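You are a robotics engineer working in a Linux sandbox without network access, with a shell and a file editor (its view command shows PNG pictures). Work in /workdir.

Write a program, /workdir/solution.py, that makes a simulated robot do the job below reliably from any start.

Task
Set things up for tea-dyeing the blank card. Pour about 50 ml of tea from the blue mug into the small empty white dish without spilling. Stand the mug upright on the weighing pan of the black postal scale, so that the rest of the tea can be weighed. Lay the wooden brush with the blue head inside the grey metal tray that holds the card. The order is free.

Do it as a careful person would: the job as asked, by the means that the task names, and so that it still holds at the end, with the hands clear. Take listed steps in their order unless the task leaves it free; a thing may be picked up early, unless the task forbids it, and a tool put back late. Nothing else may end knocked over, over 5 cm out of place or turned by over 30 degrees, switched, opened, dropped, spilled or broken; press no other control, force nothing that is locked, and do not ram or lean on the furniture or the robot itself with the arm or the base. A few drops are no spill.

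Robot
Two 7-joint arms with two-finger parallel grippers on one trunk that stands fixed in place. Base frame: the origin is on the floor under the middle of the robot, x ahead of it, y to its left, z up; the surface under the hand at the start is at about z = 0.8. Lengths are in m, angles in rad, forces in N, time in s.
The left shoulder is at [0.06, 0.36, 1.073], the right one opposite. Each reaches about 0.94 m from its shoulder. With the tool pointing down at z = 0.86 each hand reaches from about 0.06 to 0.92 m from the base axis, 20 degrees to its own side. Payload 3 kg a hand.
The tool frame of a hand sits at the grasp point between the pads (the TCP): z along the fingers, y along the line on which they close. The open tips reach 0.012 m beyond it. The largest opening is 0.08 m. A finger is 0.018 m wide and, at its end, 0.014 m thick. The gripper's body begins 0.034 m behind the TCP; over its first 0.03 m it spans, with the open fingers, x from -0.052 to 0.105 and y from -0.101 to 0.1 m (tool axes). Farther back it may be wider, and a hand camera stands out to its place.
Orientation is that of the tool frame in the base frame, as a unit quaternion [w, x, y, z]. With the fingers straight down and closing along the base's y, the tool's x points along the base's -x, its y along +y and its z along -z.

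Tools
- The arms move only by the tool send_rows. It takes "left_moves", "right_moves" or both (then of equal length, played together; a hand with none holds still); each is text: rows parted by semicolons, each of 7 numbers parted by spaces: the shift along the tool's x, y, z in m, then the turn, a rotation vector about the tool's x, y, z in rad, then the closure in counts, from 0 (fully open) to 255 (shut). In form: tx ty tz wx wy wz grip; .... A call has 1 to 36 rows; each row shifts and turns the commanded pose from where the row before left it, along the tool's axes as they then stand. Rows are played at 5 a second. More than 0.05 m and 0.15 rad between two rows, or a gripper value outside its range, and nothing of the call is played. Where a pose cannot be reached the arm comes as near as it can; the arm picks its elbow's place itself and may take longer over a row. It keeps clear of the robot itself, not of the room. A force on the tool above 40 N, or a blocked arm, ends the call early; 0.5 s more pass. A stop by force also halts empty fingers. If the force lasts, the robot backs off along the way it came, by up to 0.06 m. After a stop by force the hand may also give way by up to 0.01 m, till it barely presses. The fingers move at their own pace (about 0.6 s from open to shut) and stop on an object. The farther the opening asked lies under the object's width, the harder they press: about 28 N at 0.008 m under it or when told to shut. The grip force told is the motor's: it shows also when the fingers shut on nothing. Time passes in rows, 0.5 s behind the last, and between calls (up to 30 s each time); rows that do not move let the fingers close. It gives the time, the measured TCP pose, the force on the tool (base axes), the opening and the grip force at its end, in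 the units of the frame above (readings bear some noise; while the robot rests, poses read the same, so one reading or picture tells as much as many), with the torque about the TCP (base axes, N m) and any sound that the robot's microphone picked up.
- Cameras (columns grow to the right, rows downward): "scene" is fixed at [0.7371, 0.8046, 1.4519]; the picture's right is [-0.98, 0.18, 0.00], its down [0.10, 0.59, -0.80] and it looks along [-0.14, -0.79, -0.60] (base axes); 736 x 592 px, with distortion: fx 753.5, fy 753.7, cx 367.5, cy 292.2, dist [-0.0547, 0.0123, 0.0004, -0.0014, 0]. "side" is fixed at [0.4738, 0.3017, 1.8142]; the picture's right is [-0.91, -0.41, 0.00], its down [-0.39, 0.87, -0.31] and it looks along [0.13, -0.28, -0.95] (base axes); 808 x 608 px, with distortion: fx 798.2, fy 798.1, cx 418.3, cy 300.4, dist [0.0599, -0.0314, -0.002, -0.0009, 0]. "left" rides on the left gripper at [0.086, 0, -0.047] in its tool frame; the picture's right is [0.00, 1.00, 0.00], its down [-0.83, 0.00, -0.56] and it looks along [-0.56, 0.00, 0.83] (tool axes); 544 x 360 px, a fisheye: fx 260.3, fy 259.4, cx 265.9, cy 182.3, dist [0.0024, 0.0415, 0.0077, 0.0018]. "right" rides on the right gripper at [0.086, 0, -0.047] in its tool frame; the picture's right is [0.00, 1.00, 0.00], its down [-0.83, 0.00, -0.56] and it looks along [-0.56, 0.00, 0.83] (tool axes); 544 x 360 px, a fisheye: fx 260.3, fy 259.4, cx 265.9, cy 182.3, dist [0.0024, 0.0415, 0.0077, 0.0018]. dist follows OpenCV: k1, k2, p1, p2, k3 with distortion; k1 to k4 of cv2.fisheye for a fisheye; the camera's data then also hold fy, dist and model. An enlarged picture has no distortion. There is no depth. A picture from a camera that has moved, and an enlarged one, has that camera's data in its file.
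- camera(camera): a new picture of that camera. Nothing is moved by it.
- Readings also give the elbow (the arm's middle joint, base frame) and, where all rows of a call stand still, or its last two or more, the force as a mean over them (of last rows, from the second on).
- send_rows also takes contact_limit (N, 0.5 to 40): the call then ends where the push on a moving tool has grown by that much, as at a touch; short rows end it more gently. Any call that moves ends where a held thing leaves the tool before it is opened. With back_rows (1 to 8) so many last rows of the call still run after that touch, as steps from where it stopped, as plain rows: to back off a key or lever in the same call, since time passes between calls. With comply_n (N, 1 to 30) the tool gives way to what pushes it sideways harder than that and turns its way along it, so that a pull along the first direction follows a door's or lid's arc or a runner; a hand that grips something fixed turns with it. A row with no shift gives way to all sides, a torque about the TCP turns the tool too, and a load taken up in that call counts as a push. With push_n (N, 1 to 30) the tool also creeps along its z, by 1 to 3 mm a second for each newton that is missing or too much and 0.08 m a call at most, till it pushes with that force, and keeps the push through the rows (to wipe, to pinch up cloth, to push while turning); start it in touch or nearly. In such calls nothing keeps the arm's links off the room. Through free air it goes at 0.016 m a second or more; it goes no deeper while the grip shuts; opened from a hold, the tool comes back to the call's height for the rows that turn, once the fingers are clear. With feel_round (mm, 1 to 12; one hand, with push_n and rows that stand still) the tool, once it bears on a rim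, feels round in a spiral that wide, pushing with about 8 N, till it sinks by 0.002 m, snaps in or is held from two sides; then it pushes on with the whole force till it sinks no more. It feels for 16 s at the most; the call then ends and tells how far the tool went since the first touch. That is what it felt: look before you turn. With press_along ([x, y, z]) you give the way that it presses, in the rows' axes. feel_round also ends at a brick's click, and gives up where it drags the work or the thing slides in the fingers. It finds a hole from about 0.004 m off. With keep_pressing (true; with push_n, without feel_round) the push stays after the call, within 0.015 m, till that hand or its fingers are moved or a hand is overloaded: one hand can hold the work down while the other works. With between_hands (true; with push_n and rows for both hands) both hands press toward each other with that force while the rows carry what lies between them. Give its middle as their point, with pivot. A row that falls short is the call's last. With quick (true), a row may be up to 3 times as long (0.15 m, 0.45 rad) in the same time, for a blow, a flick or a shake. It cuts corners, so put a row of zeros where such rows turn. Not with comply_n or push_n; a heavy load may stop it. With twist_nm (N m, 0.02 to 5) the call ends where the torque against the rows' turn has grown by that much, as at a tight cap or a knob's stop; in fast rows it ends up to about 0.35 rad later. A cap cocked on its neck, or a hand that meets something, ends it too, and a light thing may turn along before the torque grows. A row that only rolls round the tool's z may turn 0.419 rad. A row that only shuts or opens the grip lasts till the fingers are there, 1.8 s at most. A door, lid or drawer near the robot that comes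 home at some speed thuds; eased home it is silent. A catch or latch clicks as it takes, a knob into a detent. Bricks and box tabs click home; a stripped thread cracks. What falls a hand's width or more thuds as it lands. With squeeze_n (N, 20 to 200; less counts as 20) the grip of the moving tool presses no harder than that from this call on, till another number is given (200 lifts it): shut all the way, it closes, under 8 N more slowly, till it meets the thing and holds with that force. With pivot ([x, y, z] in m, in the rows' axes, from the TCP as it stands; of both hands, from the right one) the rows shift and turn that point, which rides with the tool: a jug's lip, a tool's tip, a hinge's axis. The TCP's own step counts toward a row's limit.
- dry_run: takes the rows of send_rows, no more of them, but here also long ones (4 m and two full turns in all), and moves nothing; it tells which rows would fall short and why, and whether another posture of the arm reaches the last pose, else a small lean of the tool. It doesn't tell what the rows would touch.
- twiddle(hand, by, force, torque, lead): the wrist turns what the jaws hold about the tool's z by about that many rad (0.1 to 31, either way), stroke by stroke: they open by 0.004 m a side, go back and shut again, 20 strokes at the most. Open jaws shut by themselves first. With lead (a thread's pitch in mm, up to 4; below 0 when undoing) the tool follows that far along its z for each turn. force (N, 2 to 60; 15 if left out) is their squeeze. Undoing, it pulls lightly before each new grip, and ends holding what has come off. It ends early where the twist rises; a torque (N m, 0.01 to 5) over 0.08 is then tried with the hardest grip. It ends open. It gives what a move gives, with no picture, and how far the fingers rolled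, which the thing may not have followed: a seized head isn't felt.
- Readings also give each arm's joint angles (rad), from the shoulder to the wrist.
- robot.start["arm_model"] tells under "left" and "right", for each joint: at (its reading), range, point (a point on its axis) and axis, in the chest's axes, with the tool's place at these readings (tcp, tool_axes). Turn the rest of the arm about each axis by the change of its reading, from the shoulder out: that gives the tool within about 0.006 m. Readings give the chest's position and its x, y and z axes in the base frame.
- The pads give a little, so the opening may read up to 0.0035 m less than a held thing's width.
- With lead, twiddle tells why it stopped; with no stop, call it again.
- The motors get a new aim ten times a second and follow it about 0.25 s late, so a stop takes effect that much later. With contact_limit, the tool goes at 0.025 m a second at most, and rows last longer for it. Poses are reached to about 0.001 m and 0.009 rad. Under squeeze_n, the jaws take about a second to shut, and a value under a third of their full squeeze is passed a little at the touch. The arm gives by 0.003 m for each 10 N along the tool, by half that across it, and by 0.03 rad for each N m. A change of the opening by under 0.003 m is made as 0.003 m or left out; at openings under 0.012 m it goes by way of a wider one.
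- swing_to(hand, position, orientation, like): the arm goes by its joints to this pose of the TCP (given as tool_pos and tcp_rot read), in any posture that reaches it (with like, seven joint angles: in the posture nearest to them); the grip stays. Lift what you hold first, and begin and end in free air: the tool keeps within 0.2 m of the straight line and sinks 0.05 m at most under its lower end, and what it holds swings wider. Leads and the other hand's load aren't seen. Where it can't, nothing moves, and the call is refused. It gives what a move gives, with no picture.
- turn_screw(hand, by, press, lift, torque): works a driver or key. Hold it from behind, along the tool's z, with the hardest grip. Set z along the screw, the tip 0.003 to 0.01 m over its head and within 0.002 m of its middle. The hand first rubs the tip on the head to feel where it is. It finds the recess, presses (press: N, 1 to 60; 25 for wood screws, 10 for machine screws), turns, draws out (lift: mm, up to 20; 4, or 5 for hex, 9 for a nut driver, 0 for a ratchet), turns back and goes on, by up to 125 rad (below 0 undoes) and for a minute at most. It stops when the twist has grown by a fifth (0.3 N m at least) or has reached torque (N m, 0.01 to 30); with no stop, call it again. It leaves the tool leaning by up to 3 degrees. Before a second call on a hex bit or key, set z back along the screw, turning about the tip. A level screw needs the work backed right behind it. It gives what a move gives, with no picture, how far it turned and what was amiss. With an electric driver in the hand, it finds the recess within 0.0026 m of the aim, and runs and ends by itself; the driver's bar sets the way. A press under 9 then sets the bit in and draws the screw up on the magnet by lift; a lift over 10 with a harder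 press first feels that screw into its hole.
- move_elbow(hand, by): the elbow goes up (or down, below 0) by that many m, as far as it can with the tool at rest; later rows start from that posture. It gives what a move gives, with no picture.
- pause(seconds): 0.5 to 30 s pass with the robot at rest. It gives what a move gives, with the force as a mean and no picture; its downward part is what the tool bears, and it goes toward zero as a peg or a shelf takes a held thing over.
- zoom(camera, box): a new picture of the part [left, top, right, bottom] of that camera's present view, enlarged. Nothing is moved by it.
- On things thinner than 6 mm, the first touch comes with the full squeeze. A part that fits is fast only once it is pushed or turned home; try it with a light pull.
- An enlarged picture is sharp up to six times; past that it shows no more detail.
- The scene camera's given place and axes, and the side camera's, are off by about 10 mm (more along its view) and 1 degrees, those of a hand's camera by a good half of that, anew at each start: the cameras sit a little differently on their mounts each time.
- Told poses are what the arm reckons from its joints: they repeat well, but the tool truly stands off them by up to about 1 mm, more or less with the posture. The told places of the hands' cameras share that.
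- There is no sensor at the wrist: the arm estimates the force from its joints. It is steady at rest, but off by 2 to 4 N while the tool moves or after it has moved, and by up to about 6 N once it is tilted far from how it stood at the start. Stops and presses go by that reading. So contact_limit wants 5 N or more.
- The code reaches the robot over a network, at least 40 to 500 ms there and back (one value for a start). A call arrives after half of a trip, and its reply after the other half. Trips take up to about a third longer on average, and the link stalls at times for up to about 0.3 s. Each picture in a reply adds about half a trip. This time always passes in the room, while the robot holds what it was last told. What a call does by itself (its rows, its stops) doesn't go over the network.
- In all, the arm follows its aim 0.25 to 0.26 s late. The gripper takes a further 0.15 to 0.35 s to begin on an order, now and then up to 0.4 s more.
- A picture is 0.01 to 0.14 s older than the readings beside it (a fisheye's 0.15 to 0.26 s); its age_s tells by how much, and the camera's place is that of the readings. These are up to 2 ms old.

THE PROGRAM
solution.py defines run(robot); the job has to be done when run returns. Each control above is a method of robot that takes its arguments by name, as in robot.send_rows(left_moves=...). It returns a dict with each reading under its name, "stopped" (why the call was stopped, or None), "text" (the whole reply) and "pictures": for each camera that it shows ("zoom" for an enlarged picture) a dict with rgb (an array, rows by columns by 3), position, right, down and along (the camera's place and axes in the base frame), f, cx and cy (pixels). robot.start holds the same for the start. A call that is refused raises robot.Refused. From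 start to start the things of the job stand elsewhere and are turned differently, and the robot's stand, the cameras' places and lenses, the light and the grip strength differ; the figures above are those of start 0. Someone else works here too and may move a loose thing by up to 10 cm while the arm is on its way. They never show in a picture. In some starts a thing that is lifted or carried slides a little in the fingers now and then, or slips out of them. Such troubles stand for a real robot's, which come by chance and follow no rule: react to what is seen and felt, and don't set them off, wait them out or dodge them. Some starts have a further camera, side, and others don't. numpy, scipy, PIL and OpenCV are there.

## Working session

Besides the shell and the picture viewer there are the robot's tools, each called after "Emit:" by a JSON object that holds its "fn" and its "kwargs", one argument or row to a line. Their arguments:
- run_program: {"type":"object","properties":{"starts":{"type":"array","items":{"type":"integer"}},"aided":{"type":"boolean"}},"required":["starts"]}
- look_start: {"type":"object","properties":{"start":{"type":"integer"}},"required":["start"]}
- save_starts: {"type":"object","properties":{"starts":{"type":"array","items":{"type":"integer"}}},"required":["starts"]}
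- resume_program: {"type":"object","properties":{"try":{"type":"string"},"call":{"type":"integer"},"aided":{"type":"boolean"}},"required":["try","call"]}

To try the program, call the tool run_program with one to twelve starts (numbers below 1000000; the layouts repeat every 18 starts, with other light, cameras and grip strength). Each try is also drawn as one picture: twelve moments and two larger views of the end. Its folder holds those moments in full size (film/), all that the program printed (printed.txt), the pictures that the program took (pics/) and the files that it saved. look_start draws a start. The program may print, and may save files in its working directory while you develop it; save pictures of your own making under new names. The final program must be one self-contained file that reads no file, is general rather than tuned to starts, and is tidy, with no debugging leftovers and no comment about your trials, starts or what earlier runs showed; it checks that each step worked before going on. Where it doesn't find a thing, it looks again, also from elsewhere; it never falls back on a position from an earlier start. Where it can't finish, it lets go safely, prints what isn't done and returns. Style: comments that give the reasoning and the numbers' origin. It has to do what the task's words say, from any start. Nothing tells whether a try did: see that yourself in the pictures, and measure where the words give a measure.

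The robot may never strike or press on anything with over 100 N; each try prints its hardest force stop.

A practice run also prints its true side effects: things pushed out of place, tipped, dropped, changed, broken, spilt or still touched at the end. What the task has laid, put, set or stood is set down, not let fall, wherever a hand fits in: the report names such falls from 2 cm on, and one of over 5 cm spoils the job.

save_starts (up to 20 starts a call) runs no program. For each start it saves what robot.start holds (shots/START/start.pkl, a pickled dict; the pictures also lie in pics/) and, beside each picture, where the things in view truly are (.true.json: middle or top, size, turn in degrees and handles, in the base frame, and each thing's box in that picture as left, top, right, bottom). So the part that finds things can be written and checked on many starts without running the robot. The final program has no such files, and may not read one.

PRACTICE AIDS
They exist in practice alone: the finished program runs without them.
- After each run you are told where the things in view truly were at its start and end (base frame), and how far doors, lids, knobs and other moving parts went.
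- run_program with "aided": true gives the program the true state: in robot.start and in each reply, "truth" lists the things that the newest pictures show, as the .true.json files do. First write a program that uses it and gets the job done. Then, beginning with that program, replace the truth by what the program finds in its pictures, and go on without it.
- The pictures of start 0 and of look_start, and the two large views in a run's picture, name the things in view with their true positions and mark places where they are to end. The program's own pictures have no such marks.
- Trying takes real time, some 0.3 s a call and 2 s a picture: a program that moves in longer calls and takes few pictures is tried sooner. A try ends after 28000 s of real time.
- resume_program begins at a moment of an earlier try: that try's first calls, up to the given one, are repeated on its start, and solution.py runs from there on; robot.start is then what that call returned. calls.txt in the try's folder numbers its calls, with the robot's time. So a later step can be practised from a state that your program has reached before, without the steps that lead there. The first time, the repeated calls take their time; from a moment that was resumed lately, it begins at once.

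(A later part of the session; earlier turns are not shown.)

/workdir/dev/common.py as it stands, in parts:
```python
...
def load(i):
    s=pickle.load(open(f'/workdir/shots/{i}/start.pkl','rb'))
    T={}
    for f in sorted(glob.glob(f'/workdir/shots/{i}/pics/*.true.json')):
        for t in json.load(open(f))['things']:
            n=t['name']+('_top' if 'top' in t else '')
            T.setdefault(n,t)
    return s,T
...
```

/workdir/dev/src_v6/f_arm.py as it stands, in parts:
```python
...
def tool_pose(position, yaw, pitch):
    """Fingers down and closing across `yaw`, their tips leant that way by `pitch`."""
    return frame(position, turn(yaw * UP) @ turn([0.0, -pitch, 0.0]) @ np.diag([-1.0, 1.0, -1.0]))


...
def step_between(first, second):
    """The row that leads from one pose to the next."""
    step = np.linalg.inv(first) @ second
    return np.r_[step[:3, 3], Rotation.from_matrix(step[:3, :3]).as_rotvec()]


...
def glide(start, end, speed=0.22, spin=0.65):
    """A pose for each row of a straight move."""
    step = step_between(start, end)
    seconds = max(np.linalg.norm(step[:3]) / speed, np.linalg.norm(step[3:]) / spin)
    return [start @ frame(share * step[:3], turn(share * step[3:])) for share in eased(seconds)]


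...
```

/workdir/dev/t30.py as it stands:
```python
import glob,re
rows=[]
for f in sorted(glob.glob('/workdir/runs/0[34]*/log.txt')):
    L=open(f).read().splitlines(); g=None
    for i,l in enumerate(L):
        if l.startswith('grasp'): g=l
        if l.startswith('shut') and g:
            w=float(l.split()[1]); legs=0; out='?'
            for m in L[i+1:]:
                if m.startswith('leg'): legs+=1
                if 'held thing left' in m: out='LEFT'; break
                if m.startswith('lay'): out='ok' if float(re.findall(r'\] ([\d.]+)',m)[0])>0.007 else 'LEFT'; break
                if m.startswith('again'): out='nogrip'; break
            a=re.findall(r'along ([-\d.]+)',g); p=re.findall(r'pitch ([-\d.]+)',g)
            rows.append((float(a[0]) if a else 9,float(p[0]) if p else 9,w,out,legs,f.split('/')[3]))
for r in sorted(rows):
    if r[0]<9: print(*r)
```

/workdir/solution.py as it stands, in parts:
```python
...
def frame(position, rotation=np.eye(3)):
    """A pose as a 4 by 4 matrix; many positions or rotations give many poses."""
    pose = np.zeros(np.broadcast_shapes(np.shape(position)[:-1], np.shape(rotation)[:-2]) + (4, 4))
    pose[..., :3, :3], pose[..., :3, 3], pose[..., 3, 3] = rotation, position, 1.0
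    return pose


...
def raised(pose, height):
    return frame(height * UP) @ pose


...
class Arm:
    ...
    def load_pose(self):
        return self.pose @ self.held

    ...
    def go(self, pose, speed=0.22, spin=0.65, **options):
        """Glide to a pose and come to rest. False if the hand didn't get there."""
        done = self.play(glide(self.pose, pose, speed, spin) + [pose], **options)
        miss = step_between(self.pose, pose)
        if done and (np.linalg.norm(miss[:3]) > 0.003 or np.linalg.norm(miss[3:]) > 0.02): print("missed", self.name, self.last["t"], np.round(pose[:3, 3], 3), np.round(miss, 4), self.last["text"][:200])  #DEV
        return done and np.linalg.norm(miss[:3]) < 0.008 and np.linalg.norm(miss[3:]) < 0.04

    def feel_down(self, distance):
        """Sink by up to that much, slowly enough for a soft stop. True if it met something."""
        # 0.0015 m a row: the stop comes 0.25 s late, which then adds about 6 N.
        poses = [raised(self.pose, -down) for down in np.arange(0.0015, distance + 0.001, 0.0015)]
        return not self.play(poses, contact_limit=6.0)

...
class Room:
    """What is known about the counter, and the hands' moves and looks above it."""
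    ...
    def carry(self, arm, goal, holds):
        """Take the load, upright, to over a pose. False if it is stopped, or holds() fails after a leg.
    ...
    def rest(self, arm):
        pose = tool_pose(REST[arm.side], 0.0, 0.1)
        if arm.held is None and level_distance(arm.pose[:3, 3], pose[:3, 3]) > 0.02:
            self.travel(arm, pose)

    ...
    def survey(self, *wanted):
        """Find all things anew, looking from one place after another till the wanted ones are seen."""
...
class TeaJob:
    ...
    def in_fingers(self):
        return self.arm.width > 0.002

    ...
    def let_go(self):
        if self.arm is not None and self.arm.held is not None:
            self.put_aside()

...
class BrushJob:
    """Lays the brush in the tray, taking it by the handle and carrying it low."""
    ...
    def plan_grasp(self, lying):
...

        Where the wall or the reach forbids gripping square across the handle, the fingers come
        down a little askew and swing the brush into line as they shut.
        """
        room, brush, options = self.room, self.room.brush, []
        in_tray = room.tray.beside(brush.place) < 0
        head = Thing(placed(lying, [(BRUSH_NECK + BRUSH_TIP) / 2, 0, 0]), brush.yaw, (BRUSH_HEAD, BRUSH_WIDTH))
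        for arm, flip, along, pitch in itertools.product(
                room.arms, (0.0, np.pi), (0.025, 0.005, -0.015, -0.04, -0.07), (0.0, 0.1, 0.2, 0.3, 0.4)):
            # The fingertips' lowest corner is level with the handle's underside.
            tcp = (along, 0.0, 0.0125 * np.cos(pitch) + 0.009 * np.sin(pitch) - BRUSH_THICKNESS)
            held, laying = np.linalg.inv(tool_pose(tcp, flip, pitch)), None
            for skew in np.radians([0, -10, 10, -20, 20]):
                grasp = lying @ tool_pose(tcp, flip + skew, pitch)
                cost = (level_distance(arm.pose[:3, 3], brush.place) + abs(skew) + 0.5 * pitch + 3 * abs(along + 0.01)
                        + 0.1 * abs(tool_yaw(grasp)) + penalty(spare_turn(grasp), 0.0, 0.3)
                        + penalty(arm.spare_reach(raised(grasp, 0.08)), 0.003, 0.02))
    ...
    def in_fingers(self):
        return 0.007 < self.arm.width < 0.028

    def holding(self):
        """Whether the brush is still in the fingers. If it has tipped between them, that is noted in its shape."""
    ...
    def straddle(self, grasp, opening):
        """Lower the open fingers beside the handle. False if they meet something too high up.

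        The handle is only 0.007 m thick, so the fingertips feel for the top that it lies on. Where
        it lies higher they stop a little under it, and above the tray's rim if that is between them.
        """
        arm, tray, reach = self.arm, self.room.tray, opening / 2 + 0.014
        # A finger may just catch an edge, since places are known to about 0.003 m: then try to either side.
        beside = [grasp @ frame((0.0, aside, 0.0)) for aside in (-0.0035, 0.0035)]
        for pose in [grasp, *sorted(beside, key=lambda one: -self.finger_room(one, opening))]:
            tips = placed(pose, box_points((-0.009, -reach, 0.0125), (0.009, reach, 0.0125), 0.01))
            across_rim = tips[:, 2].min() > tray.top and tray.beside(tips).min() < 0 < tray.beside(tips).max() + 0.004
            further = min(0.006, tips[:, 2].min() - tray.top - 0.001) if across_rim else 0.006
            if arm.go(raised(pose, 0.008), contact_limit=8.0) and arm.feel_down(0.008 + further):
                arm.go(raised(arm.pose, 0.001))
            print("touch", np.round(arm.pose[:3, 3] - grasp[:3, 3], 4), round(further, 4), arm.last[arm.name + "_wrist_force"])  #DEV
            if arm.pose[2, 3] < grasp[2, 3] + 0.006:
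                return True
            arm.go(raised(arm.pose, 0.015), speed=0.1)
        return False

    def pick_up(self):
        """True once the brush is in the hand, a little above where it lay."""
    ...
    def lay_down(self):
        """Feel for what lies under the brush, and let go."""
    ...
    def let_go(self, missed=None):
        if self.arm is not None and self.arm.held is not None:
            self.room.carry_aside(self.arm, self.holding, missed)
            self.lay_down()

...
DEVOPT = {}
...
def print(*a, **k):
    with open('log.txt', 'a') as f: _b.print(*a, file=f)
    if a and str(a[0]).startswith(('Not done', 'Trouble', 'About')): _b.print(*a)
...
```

View /workdir/dev/m.png

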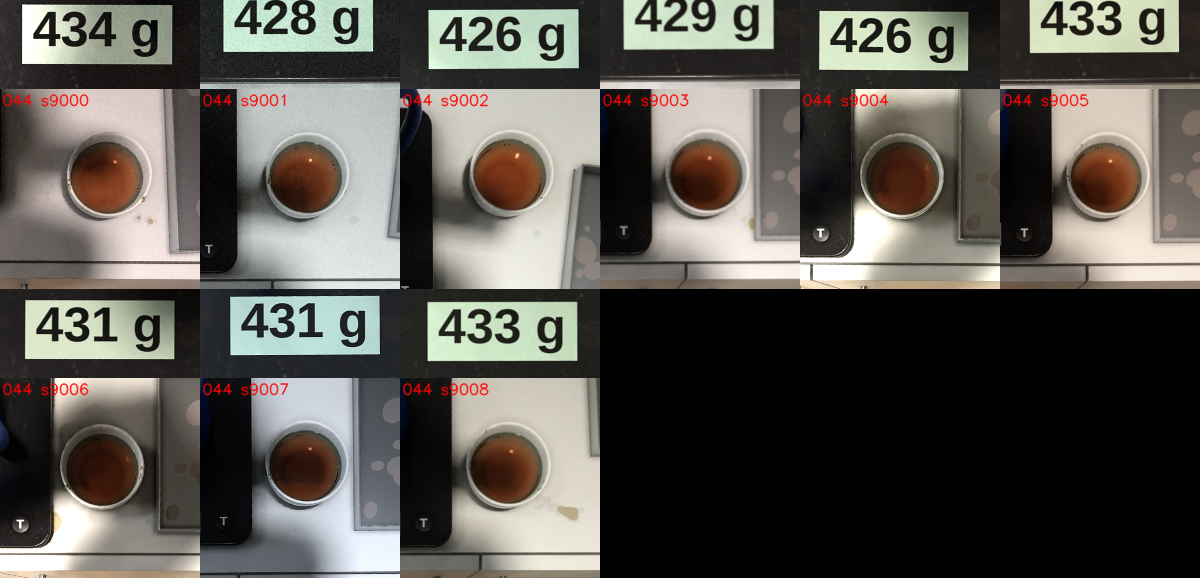

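```bash
cd /workdir/dev && sed -i 's/0\[34\]\*/0[234]*/; s/if r\[0\]<9: print/print/' t30.py && python3 t30.py | grep -v " 03[4-9]_\| 04[0-2]_" | awk '$2<9{k=$2" "$4" "($5==0?"lift":"later"); c[k]++} END{for(k in c) print k, c[k]}' | sort -n;  python3 t30.py | grep -v " 03[4-9]_\| 04[0-2]_" | awk '$2>0.15 && $2<9'; cat x.sh; cat exp/hang.py; cat exp/flush.py
```

```text
0.0 LEFT lift 3
0.0 ok later 49
0.09 ok later 1
0.1 LEFT lift 2
0.1 ok later 13
0.2 LEFT lift 1
0.2 ok later 10
0.26 ok later 1
0.3 LEFT lift 7
0.3 ok later 4
0.4 nogrip later 1
0.4 ok later 5
-0.07 0.4 0.0166 ok 9 043_start7202
-0.015 0.2 0.0162 ok 4 044_start9001
0.005 0.2 0.0196 ok 5 043_start7216
0.025 0.26 0.0084 ok 6 044_start9003
0.025 0.3 0.0216 LEFT 0 044_start9003
0.025 0.3 0.0216 LEFT 0 044_start9003
0.025 0.3 0.0218 LEFT 0 044_start9003
0.025 0.3 0.0223 ok 7 043_start7213
0.025 0.3 0.0225 LEFT 0 044_start9007
0.025 0.3 0.0226 LEFT 0 044_start9007
9 0.2 0.0167 ok 3 025_start3600
9 0.2 0.0185 ok 2 033_start7203
9 0.2 0.0192 ok 2 027_start3611
9 0.2 0.0223 ok 3 033_start7207
9 0.2 0.0226 LEFT 0 030_start5407
9 0.2 0.0226 ok 2 028_start3611
9 0.2 0.0226 ok 2 033_start7208
9 0.2 0.0226 ok 2 033_start7211
9 0.2 0.0231 ok 2 031_start5411
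9 0.3 0.0156 LEFT 0 027_start3611
9 0.3 0.0167 ok 2 025_start3602
9 0.3 0.0224 ok 2 033_start7210
9 0.3 0.023 ok 3 025_start3607
9 0.3 0.0232 LEFT 0 033_start7210
9 0.4 0.0163 ok 4 024_start38
9 0.4 0.0164 nogrip 6 023_start38
9 0.4 0.0165 ok 3 033_start7202
9 0.4 0.0165 ok 8 033_start7202
9 0.4 0.0167 ok 4 028_start3602
#!/bin/bash
cd /workdir/dev; cat src/[a-z]_*.py exp/$1.py > /workdir/solution.py; shift; for l in "$@"; do echo "$l" >> /workdir/solution.py; done
def run(robot):
    np.set_printoptions(suppress=True, linewidth=200, legacy="1.25")
    room = Room(robot)
    job = BrushJob(room)
    room.survey("brush", "tray")
    for along in (0.025, -0.015, 0.005, -0.07, 0.025, 0.005):
        DEVOPT["along"] = (along,)
        try:
            if not (job.pick_up() or (job.arm and job.arm.held is not None) or job.pick_up()):
                job.let_go(); continue
        except Trouble as t:
            print("trouble", t); continue
        arm = job.arm
        print("ALONG", along)
        base = raised(arm.pose, 0.03)
        first = None
        for k in range(8):
            arm.go(frame([-0.03 * (k % 2), 0, 0]) @ base, speed=0.03)
            if not job.holding():
                print("OUT"); break
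        arm.go(raised(base, -0.02))
        job.lay_down()
def run(robot):
    np.set_printoptions(suppress=True, linewidth=200, legacy="1.25")
    room = Room(robot)
    room.survey("brush", "tray")
    job = BrushJob(room)
    for _ in range(4):
        if job.pick_up(): break
    arm = job.arm
    tray = room.tray
    ly = bearing(arm.load_pose()[:3, 0])
    yaw = min((tray.yaw + k * np.pi for k in (-1, 0, 1, 2)), key=lambda y: abs(wrap(y - ly)))
    side = heading(tray.yaw + np.pi / 2); side *= np.sign(side[0])
    goal = level_pose(tray.place + side * (0.09 + 0.0125), yaw)
    room.carry(arm, goal, job.holding)
    arm.go(raised(arm.pose, 0.8295 - arm.pose[2, 3]), speed=0.05)
    arm.set_grip(grip_for(0.035)); arm.set_grip(SHUT)
    job.lay_down()
    print("DROP")
    try: job.do()
    except Trouble as t: print("Trouble:", t)
    print("Not done:", job.undone())
    room.rest(room.arms[0]); room.rest(room.arms[1])
```

```bash
cd /workdir/dev && cat > exp/grip.py <<'E'
def run(robot):
    np.set_printoptions(suppress=True, linewidth=200, legacy="1.25")
    room = Room(robot)
    job = BrushJob(room)
    room.survey("brush", "tray")
    for _ in range(4):
        if job.pick_up(): break
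        job.let_go()
    arm = job.arm
    home = frame([-0.035, 0, 0]) @ arm.source
    room.carry(arm, home, job.holding); job.lay_down()
    for along, pitch, dz in TRIALS:
        DEVOPT.update(along=(along,), pitch=(pitch,), dz=dz)
        job.fumbles = 0
        job.slide_clear = lambda lying: print("NOPLAN")
        ok = job.pick_up()
        res = "nolift"
        if ok:
            arm = job.arm
            w0 = arm.width
            base = arm.pose
            back = frame([*(home - arm.load_pose())[:2, 3], 0.0]) @ base
            res = "held"
            for p in (raised(frame([-0.03, 0, 0]) @ base, 0.012), raised(back, 0.012), raised(frame([-0.03, 0, 0]) @ base, 0.012), back):
                arm.go(p, speed=0.1)
                if not job.in_fingers(): res = "OUT"; break
            job.holding()
            res += " %.4f %.4f tip %s" % (w0, arm.width, np.round(np.degrees(DEVOPT["fit"][0][4])))
        job.let_go()
        print("RESULT", along, pitch, dz, res)
    room.rest(room.arms[0]); room.rest(room.arms[1])
E
./x.sh grip "TRIALS=[(a,p,dz) for a in (0.025,-0.015) for p in (0.3,0.4,0.2) for dz in (0.001,-0.001)]"
python3 - <<'E'
s=open('/workdir/solution.py').read()
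s=s.replace("(0.025, 0.005, -0.015, -0.04, -0.07), (0.0, 0.1, 0.2, 0.3, 0.4))","DEVOPT.get('along',(0.005, -0.015, -0.04, -0.07)), DEVOPT.get('pitch',(0.0, 0.1, 0.2, 0.3, 0.4)))")
s=s.replace("""arm.feel_down(0.008 + further):
                arm.go(raised(arm.pose, 0.001))""","""arm.feel_down(0.008 + further):
                arm.go(raised(arm.pose, DEVOPT.get('dz',0.001)))""")
open('/workdir/solution.py','w').write(s)
E
grep -c "DEVOPT.get('dz'\|DEVOPT.get('along'" /workdir/solution.py
```

```text
2
```

Emit:
{"fn": "run_program", "kwargs": {
  "starts": [9007,9006]
}}

```text
start 9007: the program ran to its end; ended at 353 s after 251 calls; force stops 1, the hardest at 40 N; side effects: none; picture: runs/045_start9007/film.png
truly, at the start (base frame, m): mug middle [0.782, 0.076, 0.847], turned 79.0 degrees; dye dish middle [0.554, 0.13, 0.815], turned -90.0 degrees; postal scale pan top [0.602, 0.27, 0.818], turned -90.0 degrees; paste brush middle [0.788, -0.117, 0.806], turned 120.0 degrees; dyeing tray top [0.584, -0.05, 0.802], turned -90.0 degrees; spray bottle trigger middle [0.804, -0.269, 0.98], turned to -0.0 degrees (shut 0.0, open 20.0); postal scale tare button middle [0.498, 0.215, 0.819], slid to -0.0 (shut 0.0, open 0.002); postal scale middle [0.584, 0.27, 0.809], turned -90.0 degrees; sponge middle [0.54, -0.3, 0.816]; spray bottle middle [0.804, -0.3, 0.912], turned -90.0 degrees; wax pellet middle [0.601, 0.454, 0.805], turned 29.0 degrees; dyeing tray middle [0.584, -0.05, 0.807], turned -90.0 degrees; blank dyeing card middle [0.584, -0.05, 0.802], turned -87.0 degrees; wax pellet middle [0.619, 0.456, 0.805], turned 97.0 degrees; wax pellet middle [0.582, 0.473, 0.805], turned -56.0 degrees; wax pellet middle [0.599, 0.474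, 0.805], turned 12.0 degrees
truly, at the end (base frame, m): mug middle [0.782, 0.076, 0.847], turned 79.0 degrees; dye dish middle [0.554, 0.13, 0.815], turned -90.0 degrees; postal scale pan top [0.602, 0.27, 0.818], turned -90.0 degrees; paste brush middle [0.754, -0.116, 0.806], turned 116.0 degrees; dyeing tray top [0.574, -0.051, 0.802], turned -89.0 degrees; bee seal die middle [0.5, 0.56, 0.844], turned -90.0 degrees; sponge middle [0.54, -0.3, 0.816]; wax pellet tray middle [0.6, 0.48, 0.806], turned -90.0 degrees; postal scale tare button middle [0.498, 0.215, 0.819], slid to -0.0 (shut 0.0, open 0.002); stone tile middle [0.51, 0.67, 0.804], turned -90.0 degrees; postal scale middle [0.584, 0.27, 0.809], turned -90.0 degrees; wax warmer switch middle [0.639, 0.61, 0.822], turned to 8.0 degrees (shut 8.0, open -8.0)
truly, parts that move: spray bottle trigger turns from 0 (shut) to 20 (open) degrees: -0 at the start, -0 to -0 on the way, -0 at the end; postal scale tare button slides from 0 (shut) to 2 (open) mm: -0 at the start, -0 to -0 on the way, -0 at the end; wax warmer switch turns from 8 (shut) to -8 (open) degrees: 8 at the start, 8 to 8 on the way, 8 at the end; right supply cupboard door turns from 0 (shut) to 108 (open) degrees: 0 at the start, 0 to 0 on the way, 0 at the end

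start 9006: the program ran to its end; ended at 410 s after 281 calls; force stops 0; side effects: none; picture: runs/045_start9006/film.png
truly, at the start (base frame, m): mug middle [0.813, -0.008, 0.847], turned -162.0 degrees; dye dish middle [0.53, 0.018, 0.815], turned -90.0 degrees; postal scale pan top [0.578, 0.158, 0.818], turned -90.0 degrees; paste brush middle [0.764, -0.216, 0.806], turned -57.0 degrees; dyeing tray top [0.56, -0.162, 0.802], turned -90.0 degrees; dyeing tray middle [0.56, -0.162, 0.807], turned -90.0 degrees; blank dyeing card middle [0.56, -0.162, 0.802], turned -87.0 degrees; sponge middle [0.54, -0.35, 0.816]; spray bottle trigger middle [0.78, -0.382, 0.98], turned to -0.0 degrees (shut 0.0, open 20.0); postal scale middle [0.56, 0.158, 0.809], turned -90.0 degrees; postal scale tare button middle [0.474, 0.103, 0.819], slid to -0.0 (shut 0.0, open 0.002); spray bottle middle [0.78, -0.413, 0.912], turned -90.0 degrees; wax pellet middle [0.579, 0.401, 0.805], turned -39.0 degrees; wax pellet middle [0.601, 0.404, 0.805], turned 29.0 degrees; wax pellet middle [0.619, 0.406, 0.805], turned 97.0 degrees; wax pellet middle [0.581, 0.423, 0.805], turned -56.0 degrees
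truly, at the end (base frame, m): mug middle [0.813, -0.008, 0.847], turned -162.0 degrees; dye dish middle [0.53, 0.018, 0.815], turned -90.0 degrees; postal scale pan top [0.578, 0.158, 0.818], turned -90.0 degrees; paste brush middle [0.727, -0.216, 0.806], turned -76.0 degrees; dyeing tray top [0.56, -0.162, 0.802], turned -90.0 degrees; bee seal die middle [0.5, 0.51, 0.844], turned -90.0 degrees; sponge middle [0.54, -0.35, 0.816]; stone tile middle [0.51, 0.62, 0.804], turned -90.0 degrees; wax pellet tray middle [0.6, 0.43, 0.806], turned -90.0 degrees; dyeing tray middle [0.56, -0.162, 0.807], turned -90.0 degrees; blank dyeing card middle [0.56, -0.162, 0.802], turned -87.0 degrees; wax warmer switch middle [0.639, 0.56, 0.822], turned to 8.0 degrees (shut 8.0, open -8.0); spray bottle trigger middle [0.78, -0.382, 0.98], turned to -0.0 degrees (shut 0.0, open 20.0); melting spoon middle [0.7, 0.618, 0.852], turned -90.0 degrees
truly, parts that move: spray bottle trigger turns from 0 (shut) to 20 (open) degrees: -0 at the start, -0 to -0 on the way, -0 at the end; postal scale tare button slides from 0 (shut) to 2 (open) mm: -0 at the start, -0 to -0 on the way, -0 at the end; wax warmer switch turns from 8 (shut) to -8 (open) degrees: 8 at the start, 8 to 8 on the way, 8 at the end; right supply cupboard door turns from 0 (shut) to 108 (open) degrees: 0 at the start, 0 to 0 on the way, 0 at the end
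```

```bash
cd /workdir/runs; for d in 045_*; do echo == $d; grep "RESULT\|^touch\|NOPLAN\|^grasp\|40\.\|^lay" $d/log.txt | cut -c1-130; done
```

```text
== 045_start9006
grasp right 0.67 [ 0.753 -0.203  0.812] yaw -57 pitch 0.0 0.042 along -0.015
touch [0.0006 0.0002 0.0007] 0.006 [0.9, 0.9, 0.3]
lay [ 0.7195 -0.203   0.8132] 0.0162 [0.4, 1.8, -0.7]
grasp right 1.11 [ 0.74  -0.238  0.815] yaw -57 pitch 0.3 0.048 along 0.025
touch [ 0.001  -0.0006  0.0008] 0.006 [0.0, 3.1, -2.3]
lay [ 0.7409 -0.2359  0.8151] 0.0237 [1.7, 2.5, -0.7]
RESULT 0.025 0.3 0.001 held 0.0237 0.0237 tip -1.0
grasp right 1.11 [ 0.739 -0.236  0.815] yaw -57 pitch 0.3 0.048 along 0.025
touch [ 0.0007  0.0003 -0.0004] 0.006 [2.9, 0.8, 2.4]
lay [ 0.7396 -0.2334  0.8144] 0.0234 [0.0, 3.3, -1.9]
RESULT 0.025 0.3 -0.001 held 0.0234 0.0234 tip -1.0
NOPLAN
RESULT 0.025 0.4 0.001 nolift
NOPLAN
RESULT 0.025 0.4 -0.001 nolift
grasp right 0.85 [ 0.739 -0.235  0.814] yaw -57 pitch 0.2 0.048 along 0.025
touch [ 0.     -0.0004  0.0006] 0.006 [1.7, 2.0, 0.3]
leg 140.4 0.0 [ 0.738 -0.234  0.836] 0.0234
  hangs 140.4 [-2.  0.  1.] [-1.  0.] 0.15 -1 0.0234
lay [ 0.7386 -0.234   0.8147] 0.0234 [0.5, 2.8, -1.9]
RESULT 0.025 0.2 0.001 held 0.0234 0.0234 tip 0.0
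grasp right 0.85 [ 0.737 -0.234  0.814] yaw -57 pitch 0.2 0.048 along 0.025
touch [-0.0001  0.0002 -0.0004] 0.006 [-0.8, 3.1, 2.8]
lay [ 0.7365 -0.2327  0.8137] 0.0234 [1.6, 3.2, 1.6]
RESULT 0.025 0.2 -0.001 held 0.0234 0.0234 tip 1.0
grasp right 1.02 [ 0.714 -0.201  0.815] yaw -58 pitch 0.3 0.042 along -0.015
touch [0.0001 0.0004 0.0006] 0.006 [-0.3, 2.6, 0.0]
lay [ 0.7193 -0.2037  0.8152] 0.0165 [1.6, 1.6, 0.1]
RESULT -0.015 0.3 0.001 held 0.0168 0.0168 tip -1.0
grasp right 1.02 [ 0.718 -0.205  0.815] yaw -58 pitch 0.3 0.042 along -0.015
touch [ 0.0005  0.0009 -0.0003] 0.006 [1.3, 2.4, 2.7]
lay [ 0.7192 -0.2021  0.8142] 0.0162 [0.7, 2.0, -0.2]
RESULT -0.015 0.3 -0.001 held 0.0165 0.0162 tip -1.0
grasp right 1.76 [ 0.718 -0.204  0.815] yaw -77 pitch 0.4 0.049 along -0.015
touch [0.0006 0.0001 0.0007] 0.006 [0.6, 3.5, 1.4]
lay [ 0.7231 -0.202   0.8177] 0.0156 [-0.4, 2.9, 0.9]
RESULT -0.015 0.4 0.001 held 0.0156 0.0156 tip -1.0
grasp right 1.41 [ 0.722 -0.203  0.815] yaw -77 pitch 0.4 0.042 along -0.015
touch [ 0.0004 -0.0001 -0.0005] 0.006 [-1.1, 1.2, 3.2]
lay [ 0.7194 -0.1891  0.8147] 0.0168 [-0.5, 3.3, -1.6]
RESULT -0.015 0.4 -0.001 held 0.0168 0.0168 tip 0.0
grasp right 0.8 [ 0.718 -0.189  0.814] yaw -77 pitch 0.2 0.042 along -0.015
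touch [-0.      0.0001  0.0009] 0.006 [0.6, 1.5, -0.1]
lay [ 0.7236 -0.2017  0.815 ] 0.0165 [0.8, 1.0, 0.0]
RESULT -0.015 0.2 0.001 held 0.0165 0.0165 tip 0.0
grasp right 0.8 [ 0.722 -0.202  0.814] yaw -76 pitch 0.2 0.042 along -0.015
touch [-0.0004  0.0005 -0.0004] 0.006 [1.2, 1.8, 1.1]
lay [ 0.7223 -0.1997  0.8138] 0.0162 [-0.3, 3.0, 0.5]
RESULT -0.015 0.2 -0.001 held 0.0165 0.0165 tip 0.0
== 045_start9007
grasp right 1.85 [ 0.787 -0.115  0.815] yaw -51 pitch 0.3 0.048 along 0.005
touch [0.     0.0011 0.0001] 0.006 [0.5, 1.6, 0.1]
lay [ 0.7517 -0.1145  0.8371] 0.0 [1.3, 0.5, -1.1]
grasp right 1.38 [ 0.739 -0.102  0.815] yaw -69 pitch 0.3 0.052 along 0.025
touch [-0.0002  0.0005  0.0003] 0.006 [2.2, 1.2, 0.1]
lay [ 0.743  -0.0947  0.8147] 0.0228 [3.1, 1.6, -1.4]
RESULT 0.025 0.3 0.001 held 0.0228 0.0228 tip -1.0
grasp right 1.7 [ 0.743 -0.095  0.815] yaw -75 pitch 0.3 0.052 along 0.025
touch [ 0.0002  0.0003 -0.0009] 0.006 [2.5, 0.1, 1.7]
lay [ 0.7438 -0.0888  0.8139] 0.023 [0.5, 1.5, -0.5]
RESULT 0.025 0.3 -0.001 held 0.0230 0.0230 tip 0.0
NOPLAN
RESULT 0.025 0.4 0.001 nolift
NOPLAN
RESULT 0.025 0.4 -0.001 nolift
grasp right 1.46 [ 0.744 -0.09   0.814] yaw -71 pitch 0.2 0.048 along 0.025
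touch [ 0.0002 -0.0001  0.0002] 0.006 [1.1, 0.5, -0.5]
stopped right 140.3 stopped in row 4 (right hand): the held thing left the tool; the commanded pose is now the measured one [ 0.71
lay [ 0.7146 -0.0899  0.8394] 0.0 [1.5, 0.3, -1.7]
RESULT 0.025 0.2 0.001 OUT 0.0228 0.0000 tip 0.0
grasp right 1.56 [ 0.716 -0.087  0.814] yaw -77 pitch 0.2 0.042 along 0.025
touch [ 0.0005  0.0004 -0.0013] 0.006 [0.0, 0.7, 1.8]
lay [ 0.7446 -0.0839  0.8154] 0.0223 [1.1, 0.5, 0.7]
RESULT 0.025 0.2 -0.001 held 0.0223 0.0223 tip 1.0
grasp right 1.13 [ 0.756 -0.121  0.815] yaw -74 pitch 0.3 0.042 along -0.015
touch [ 0.0001 -0.0001  0.0001] 0.006 [0.0, 1.1, -1.1]
lay [ 0.76   -0.1345  0.8143] 0.0159 [2.9, 1.0, -0.8]
RESULT -0.015 0.3 0.001 held 0.0159 0.0159 tip 1.0
grasp right 1.04 [ 0.76  -0.135  0.815] yaw -74 pitch 0.3 0.042 along -0.015
touch [ 0.0001  0.0003 -0.0011] 0.006 [2.6, 0.4, 1.0]
lay [ 0.7583 -0.1311  0.8135] 0.016 [1.0, 0.8, -0.1]
RESULT -0.015 0.3 -0.001 held 0.0160 0.0160 tip 0.0
NOPLAN
RESULT -0.015 0.4 0.001 nolift
NOPLAN
RESULT -0.015 0.4 -0.001 nolift
grasp right 0.95 [ 0.758 -0.132  0.814] yaw -74 pitch 0.2 0.042 along -0.015
touch [ 0.0008 -0.     -0.0001] 0.006 [1.7, 1.4, -0.1]
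lay [ 0.7603 -0.1347  0.8154] 0.0156 [2.8, 1.5, -2.5]
RESULT -0.015 0.2 0.001 held 0.0158 0.0158 tip 0.0
grasp right 0.96 [ 0.759 -0.134  0.814] yaw -64 pitch 0.2 0.045 along -0.015
touch [ 0.      0.0002 -0.0011] 0.006 [2.5, 0.6, 0.7]
lay [ 0.7619 -0.132   0.8137] 0.0158 [1.0, 0.6, 0.3]
RESULT -0.015 0.2 -0.001 held 0.0159 0.0158 tip 4.0
```

```bash
cd /workdir/runs; grep -n "^stopped" 045_start9007/log.txt | grep -v "changed by as much" | cut -c1-260; grep -n -B8 -A8 "above 40\|40 N\|over 40" 045_start9007/log.txt | cut -c1-200 | head -60
```

```text
10:stopped right 30.6 stopped in row 6 (right hand): the held thing left the tool; the commanded pose is now the measured one [ 0.7517 -0.1145  0.8371] [1.3, 0.5, -1.1]
62:stopped right 140.3 stopped in row 4 (right hand): the held thing left the tool; the commanded pose is now the measured one [ 0.7146 -0.0899  0.8394] [1.5, 0.3, -1.7]
73:stopped right 166.4 stopped in row 1 (right hand): the force on the tool passed its limit at 40 N (the readings are from after the stop); the commanded pose is now the me [ 0.7163 -0.0858  0.8133] [0.8, 1.4, -1.1]
154:stopped right 352.6 stopped in row 17 (right hand): the arm was blocked (forearm on something outside); the commanded pose is now the measured one [ 0.3895 -0.2893  1.1551] [1.7, 1.6, -3.2]
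65-again brush (array([ 0.7255, -0.1093,  0.808 ]), 112, 1.88)
66-space [ 0.7256 -0.1098  0.8082] 113 ends [0. 0.]
67-grasp right 1.56 [ 0.716 -0.087  0.814] yaw -77 pitch 0.2 0.042 along 0.025
68-detour [0.008 0.019 0.019 0.015]
69-shows wood 24 1.0
70-shows blue 24 1.0
71-stopped right 164.5 stopped in row 9 (right hand): the force on the tool changed by as much as was asked; the commanded pose now lies on the row's line, as far along as t [ 0.7162 -0.0865  0.813 ] 
72-touch [ 0.0005  0.0004 -0.0013] 0.006 [0.0, 0.7, 1.8]
73:stopped right 166.4 stopped in row 1 (right hand): the force on the tool passed its limit at 40 N (the readings are from after the stop); the commanded pose is now the me [ 0.7163 -0.0858  0.8133] 
74-shut 0.0273
75-  lies [-12.   -0.5   0. ] 3.5 0.07
76-  hangs 175.0 [ 0.  0. -6.] [1. 1.] 0.26 -7 0.0223
77-  hangs 175.0 [ 2.  0. -5.] [0. 0.] 0.25 -4 0.0223
78-leg 177.2 0.0 [ 0.744 -0.084  0.837] 0.0223
79-  hangs 177.2 [ 2.  0. -6.] [0. 0.] 0.27 -6 0.0223
80-stopped right 181.3 stopped in row 15 (right hand): the force on the tool changed by as much as was asked; the commanded pose now lies on the row's line, as far along as  [ 0.7446 -0.0839  0.8154] 
81-lay [ 0.7446 -0.0839  0.8154] 0.0223 [1.1, 0.5, 0.7]
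```

```bash
cd /workdir/runs; tail -8 045_start9007/calls.txt | cut -c1-250; tail -12 045_start9007/log.txt | cut -c1-250; grep -l "blocked" */log.txt */printed.txt; grep -h "blocked" */log.txt | cut -c1-200; ls 045_start9007/film
```

```text
244 337.0 s camera
245 341.7 s send_rows
246 342.7 s send_rows
247 344.3 s send_rows
248 346.2 s send_rows
249 347.6 s send_rows
250 348.8 s send_rows
251 352.6 s send_rows
touch [ 0.      0.0002 -0.0011] 0.006 [2.5, 0.6, 0.7]
shut 0.0161
  lies [-1.  -0.5  0. ] 0.5 0.38
  hangs 334.6 [2. 0. 0.] [ 4. -1.] 0.36 -8 0.0158
  hangs 334.6 [2. 0. 0.] [ 4. -1.] 0.36 -8 0.0158
leg 336.9 0.0 [ 0.762 -0.132  0.837] 0.0158
  hangs 336.9 [2. 0. 0.] [ 4. -1.] 0.37 -8 0.0158
stopped right 341.7 stopped in row 19 (right hand): the force on the tool changed by as much as was asked; the commanded pose now lies on the row's line, as far along as  [ 0.7619 -0.132   0.8137] [1.0, 0.6, 0.3]
lay [ 0.7619 -0.132   0.8137] 0.0158 [1.0, 0.6, 0.3]
RESULT -0.015 0.2 -0.001 held 0.0159 0.0158 tip 4.0
detour [0.022 0.023 0.024 0.025]
stopped right 352.6 stopped in row 17 (right hand): the arm was blocked (forearm on something outside); the commanded pose is now the measured one [ 0.3895 -0.2893  1.1551] [1.7, 1.6, -3.2]
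039_start4/log.txt
045_start9007/log.txt
stopped right 751.6 stopped in row 7 (right hand): the arm was blocked; the commanded pose is now the measured one [ 0.3837 -0.2955  1.1212] [1.1, -1.0, -1.9]
stopped right 352.6 stopped in row 17 (right hand): the arm was blocked (forearm on something outside); the commanded pose is now the measured one [ 0.3895 -0.2893  1.1551] [1.7, 1.6, -3.2]
00_0s.png
01_32s.png
02_51s.png
03_74s.png
04_91s.png
05_114s.png
06_135s.png
07_168s.png
08_198s.png
09_245s.png
10_290s.png
11_353s.png
```

View /workdir/runs/045_start9007/film.png

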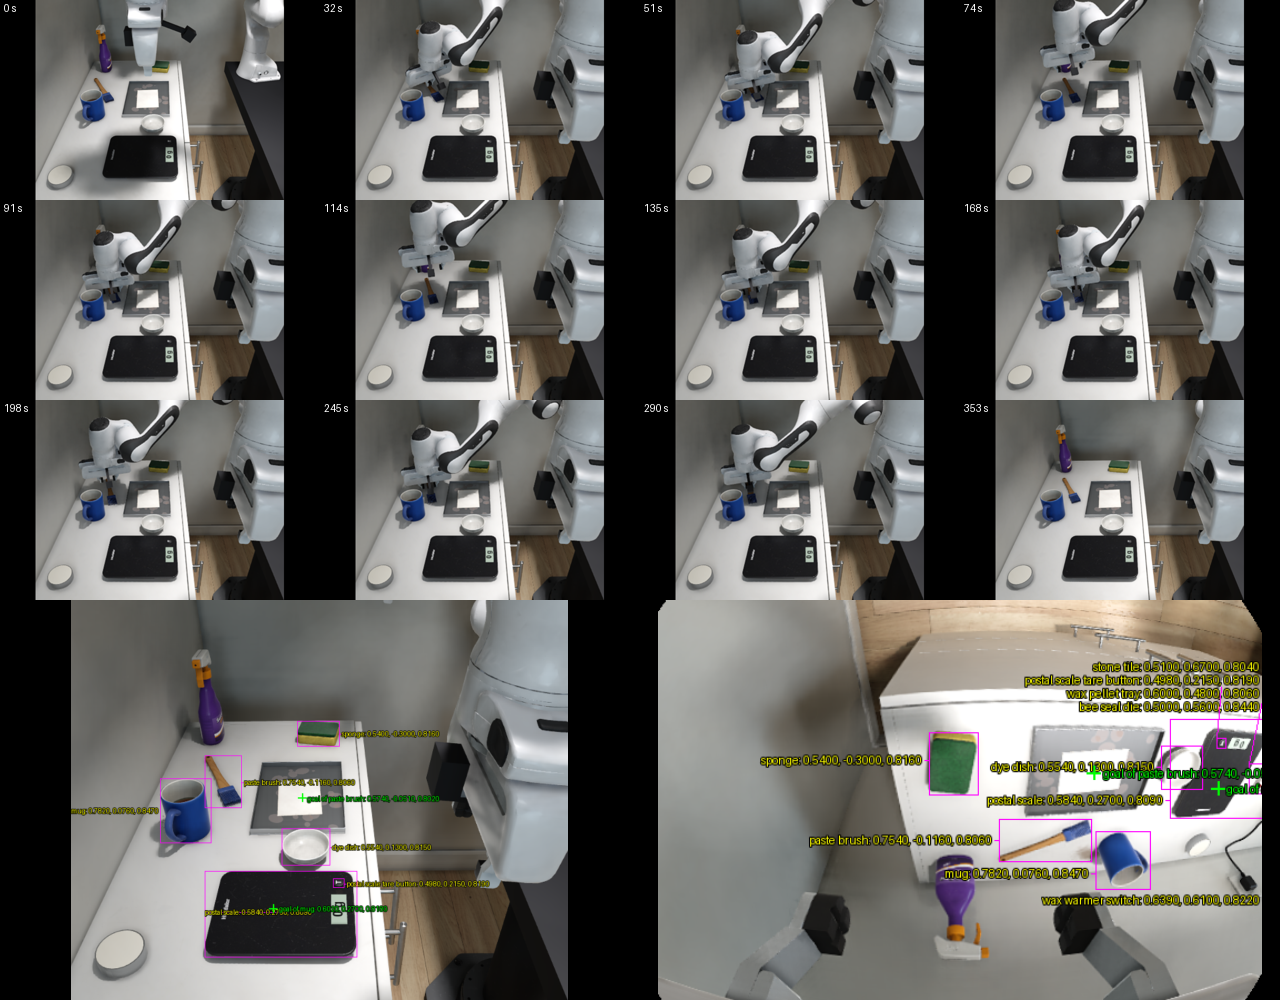

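```bash
cd /workdir/dev && cat > exp/elbow.py <<'E'
def run(robot):
    np.set_printoptions(suppress=True, linewidth=200, legacy="1.25")
    s = robot.start
    print(s["text"][:1500])
    print(s["right_elbow"], s["right_joint angles"])
    r = robot.camera(camera="right")
    pose = frame(s["right_tool_pos"], Rotation.from_quat(np.roll(s["right_tcp_rot"], -1)).as_matrix())
    goal = tool_pose((0.45, -0.27, 1.15), 0.0, 0.1)
    def go(a, b):
        ps = glide(a, b)
        rows = "; ".join(" ".join(f"{v:.5f}" for v in step_between(*p)) + " 0" for p in zip([a, *ps], ps))
        r = robot.send_rows(right_moves=rows)
        print(r["right_tool_pos"], r["right_elbow"], r["right_joint angles"], r["stopped"])
        return b
    mid = raised(pose, 0.2)
    go(pose, mid); go(mid, goal)
    r = robot.camera(camera="right"); robot.camera(camera="scene")
    for k in range(2):
        r = robot.move_elbow(hand="right", by=0.1)
        print(r["text"][:300]); print(r["right_tool_pos"], r["right_elbow"], r["right_joint angles"], r["stopped"])
    go(goal, tool_pose((0.38, -0.30, 1.12), 0.0, 0.1))
E
./x.sh elbow
```

```text
(no output)
```

Emit:
{"fn": "resume_program", "kwargs": {
  "try": "045_start9007",
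  "call": 250
}}

```text
start 9007: the program ran to its end; ended at 358 s after 8 calls; force stops 1, the hardest at 40 N; side effects: none; picture: runs/046_start9007/film.png
truly, at the start (base frame, m): mug middle [0.782, 0.076, 0.847], turned 79.0 degrees; dye dish middle [0.554, 0.13, 0.815], turned -90.0 degrees; postal scale pan top [0.602, 0.27, 0.818], turned -90.0 degrees; paste brush middle [0.788, -0.117, 0.806], turned 120.0 degrees; dyeing tray top [0.584, -0.05, 0.802], turned -90.0 degrees; spray bottle trigger middle [0.804, -0.269, 0.98], turned to -0.0 degrees (shut 0.0, open 20.0); postal scale tare button middle [0.498, 0.215, 0.819], slid to -0.0 (shut 0.0, open 0.002); postal scale middle [0.584, 0.27, 0.809], turned -90.0 degrees; sponge middle [0.54, -0.3, 0.816]; spray bottle middle [0.804, -0.3, 0.912], turned -90.0 degrees; wax pellet middle [0.601, 0.454, 0.805], turned 29.0 degrees; dyeing tray middle [0.584, -0.05, 0.807], turned -90.0 degrees; blank dyeing card middle [0.584, -0.05, 0.802], turned -87.0 degrees; wax pellet middle [0.619, 0.456, 0.805], turned 97.0 degrees; wax pellet middle [0.582, 0.473, 0.805], turned -56.0 degrees; wax pellet middle [0.599, 0.474, 0.805], turned 12.0 degrees
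truly, at the end (base frame, m): mug middle [0.782, 0.076, 0.847], turned 79.0 degrees; dye dish middle [0.554, 0.13, 0.815], turned -90.0 degrees; postal scale pan top [0.602, 0.27, 0.818], turned -90.0 degrees; paste brush middle [0.754, -0.116, 0.806], turned 116.0 degrees; dyeing tray top [0.574, -0.051, 0.802], turned -89.0 degrees; bee seal die middle [0.5, 0.56, 0.844], turned -90.0 degrees; sponge middle [0.54, -0.3, 0.816]; wax pellet middle [0.582, 0.473, 0.805], turned -56.0 degrees; wax pellet middle [0.583, 0.492, 0.805], turned -73.0 degrees; wax pellet tray middle [0.6, 0.48, 0.806], turned -90.0 degrees; postal scale tare button middle [0.498, 0.215, 0.819], slid to -0.0 (shut 0.0, open 0.002); stone tile middle [0.51, 0.67, 0.804], turned -90.0 degrees; postal scale middle [0.584, 0.27, 0.809], turned -90.0 degrees; wax warmer switch middle [0.639, 0.61, 0.822], turned to 8.0 degrees (shut 8.0, open -8.0); spray bottle trigger middle [0.804, -0.269, 0.98], turned to -0.0 degrees (shut 0.0, open 20.0); dyeing tray middle [0.574, -0.051, 0.807], turned -89.0 degrees
truly, parts that move: spray bottle trigger turns from 0 (shut) to 20 (open) degrees: -0 at the start, -0 to -0 on the way, -0 at the end; postal scale tare button slides from 0 (shut) to 2 (open) mm: -0 at the start, -0 to -0 on the way, -0 at the end; right supply cupboard door turns from 0 (shut) to 108 (open) degrees: 0 at the start, 0 to 0 on the way, 0 at the end; wax warmer switch turns from 8 (shut) to -8 (open) degrees: 8 at the start, 8 to 8 on the way, 8 at the end
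```

```bash
cd /workdir/runs; cat 046_start9007/log.txt | cut -c1-250; cd ../dev; python3 - <<'E'
from common import load
import numpy as np
for i in range(18):
    s=load(i); s=s[0] if isinstance(s,tuple) else s
    print(i,s['right_elbow'],s['right_tool_pos'],s['left_elbow'],s['left_tool_pos'])
E
```

```text
t: 348.8
left_tool_pos: [0.3803, 0.4502, 1.1194]
left_tcp_rot: [0.05, 0.0, 0.999, 0.0]
left_wrist_force: [0.2, -1.8, 1.5]
left_moment: [0.32, 0.11, 0.04]
left_grip_width: 0.08
left_grip_force: 0.1
left_joint angles: [-0.038, -0.806, -0.209, 2.663, -0.143, 1.178, -0.141]
left_elbow: [-0.1128, 0.3709, 1.3501]
right_tool_pos: [0.7519, -0.1324, 0.9242]
right_tcp_rot: [0.085, 0.529, 0.843, -0.053]
right_wrist_force: [0.4, 0.5, -1.2]
right_moment: [-0.07, -0.11, 0.0]
right_grip_width: 0.08
right_grip_force: 0.0
right_joint angles: [0.841, 0.819, -0.654, 1.422, 0.307, 1.018, 1.321]
right_elbow: [0.2811, -0.1881, 1.241]
right joints allow a turn about the tool's z of: [0.873, -5.411]
chest position: [-0.0, -0.0001, 1.073]
chest axes: [[1.0, 0.0, 0.0], [0.0, 1.0, 0.0], [0.0, 0.0, 1.0]]
stops so far: 1, the hardest at 40 N
[0.2811, -0.1881, 1.241] [0.841, 0.819, -0.654, 1.422, 0.307, 1.018, 1.321]
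[0.7519, -0.1333, 1.1245] [0.2721, -0.2199, 1.2779] [0.789, 0.684, -0.688, 1.094, 0.218, 1.443, 1.33] None
[0.4503, -0.2708, 1.1494] [0.0209, -0.5238, 1.3531] [1.038, -0.728, -0.641, 2.416, -0.478, 1.281, 0.635] None
t: 356.0
left_tool_pos: [0.3803, 0.4506, 1.1193]
left_tcp_rot: [0.05, -0.001, 0.999, 0.0]
left_wrist_force: [-0.1, -1.1, 1.6]
left_moment: [0.23, 0.05, -0.08]
left_grip_width: 0.08
left_grip_force: 0.1
left_joint angles: [-0.038, -0.806, -0.209, 2.663, -0.143, 1.178, -0.141]
left_elbow: [-0.1128, 0.
[0.45, -0.2699, 1.1503] [-0.016, -0.4479, 1.3779] [0.63, -0.597, -0.328, 2.433, -0.23, 1.194, 0.422] None
t: 357.2
left_tool_pos: [0.3803, 0.4504, 1.1193]
left_tcp_rot: [0.05, -0.001, 0.999, 0.0]
left_wrist_force: [-0.4, -0.4, 1.9]
left_moment: [0.17, 0.07, -0.01]
left_grip_width: 0.08
left_grip_force: 0.2
left_joint angles: [-0.038, -0.806, -0.209, 2.663, -0.143, 1.178, -0.141]
left_elbow: [-0.1128, 0.
[0.45, -0.2702, 1.1503] [-0.0289, -0.409, 1.3829] [0.396, -0.567, -0.136, 2.436, -0.106, 1.175, 0.316] None
[0.3802, -0.3007, 1.1197] [-0.1019, -0.432, 1.3468] [0.354, -0.827, -0.136, 2.683, -0.133, 1.185, 0.302] None
0 [0.1379, -0.329, 1.3886] [0.5729, -0.156, 1.0808] [0.041, 0.349, 1.399] [0.4976, 0.2276, 1.109]
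1 [0.0641, -0.3479, 1.399] [0.521, -0.2118, 1.1387] [0.028, 0.3541, 1.398] [0.4804, 0.1953, 1.1557]
2 [0.1279, -0.3499, 1.3919] [0.601, -0.2879, 1.1292] [0.1479, 0.3359, 1.3859] [0.6098, 0.2035, 1.1533]
3 [0.123, -0.3429, 1.3929] [0.5854, -0.2268, 1.1261] [0.0831, 0.3479, 1.3991] [0.5306, 0.2347, 1.0707]
4 [0.0911, -0.3591, 1.398] [0.5572, -0.3456, 1.0868] [0.1229, 0.336, 1.3928] [0.5634, 0.1819, 1.0781]
5 [0.1351, -0.3271, 1.3889] [0.5735, -0.1351, 1.1358] [0.056, 0.354, 1.4001] [0.5282, 0.2735, 1.1609]
6 [0.0268, -0.3531, 1.398] [0.4833, -0.2436, 1.0967] [0.1158, 0.344, 1.3941] [0.5693, 0.2385, 1.0794]
7 [0.1, -0.336, 1.3959] [0.525, -0.1248, 1.1188] [0.0022, 0.3538, 1.3939] [0.4681, 0.2583, 1.1239]
8 [0.1392, -0.3381, 1.3891] [0.6012, -0.2102, 1.1508] [0.0032, 0.3581, 1.3951] [0.4599, 0.301, 1.0614]
9 [0.1841, -0.3209, 1.3732] [0.6361, -0.1611, 1.1379] [0.0529, 0.3531, 1.3989] [0.5269, 0.2824, 1.159]
10 [0.1679, -0.3189, 1.3778] [0.6066, -0.1375, 1.0996] [0.0101, 0.357, 1.396] [0.4749, 0.3037, 1.0895]
11 [0.149, -0.3429, 1.387] [0.6117, -0.253, 1.0933] [0.1011, 0.3459, 1.3971] [0.565, 0.2242, 1.1644]
12 [0.2089, -0.3239, 1.3619] [0.67, -0.193, 1.1208] [0.144, 0.3549, 1.389] [0.6179, 0.3262, 1.1124]
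13 [0.107, -0.339, 1.3961] [0.555, -0.1669, 1.1641] [0.0728, 0.354, 1.3991] [0.5412, 0.3266, 1.0952]
14 [0.083, -0.3479, 1.3989] [0.5445, -0.2258, 1.1378] [0.1071, 0.3421, 1.396] [0.5674, 0.2071, 1.1649]
15 [0.0632, -0.3479, 1.399] [0.511, -0.1787, 1.1574] [0.1119, 0.344, 1.3949] [0.5763, 0.2251, 1.1509]
16 [0.0508, -0.3482, 1.3991] [0.4846, -0.193, 1.0673] [0.1249, 0.357, 1.3929] [0.6043, 0.3359, 1.1583]
17 [0.0641, -0.3538, 1.3999] [0.5315, -0.2883, 1.1118] [0.022, 0.3609, 1.3971] [0.458, 0.1591, 1.162]
```

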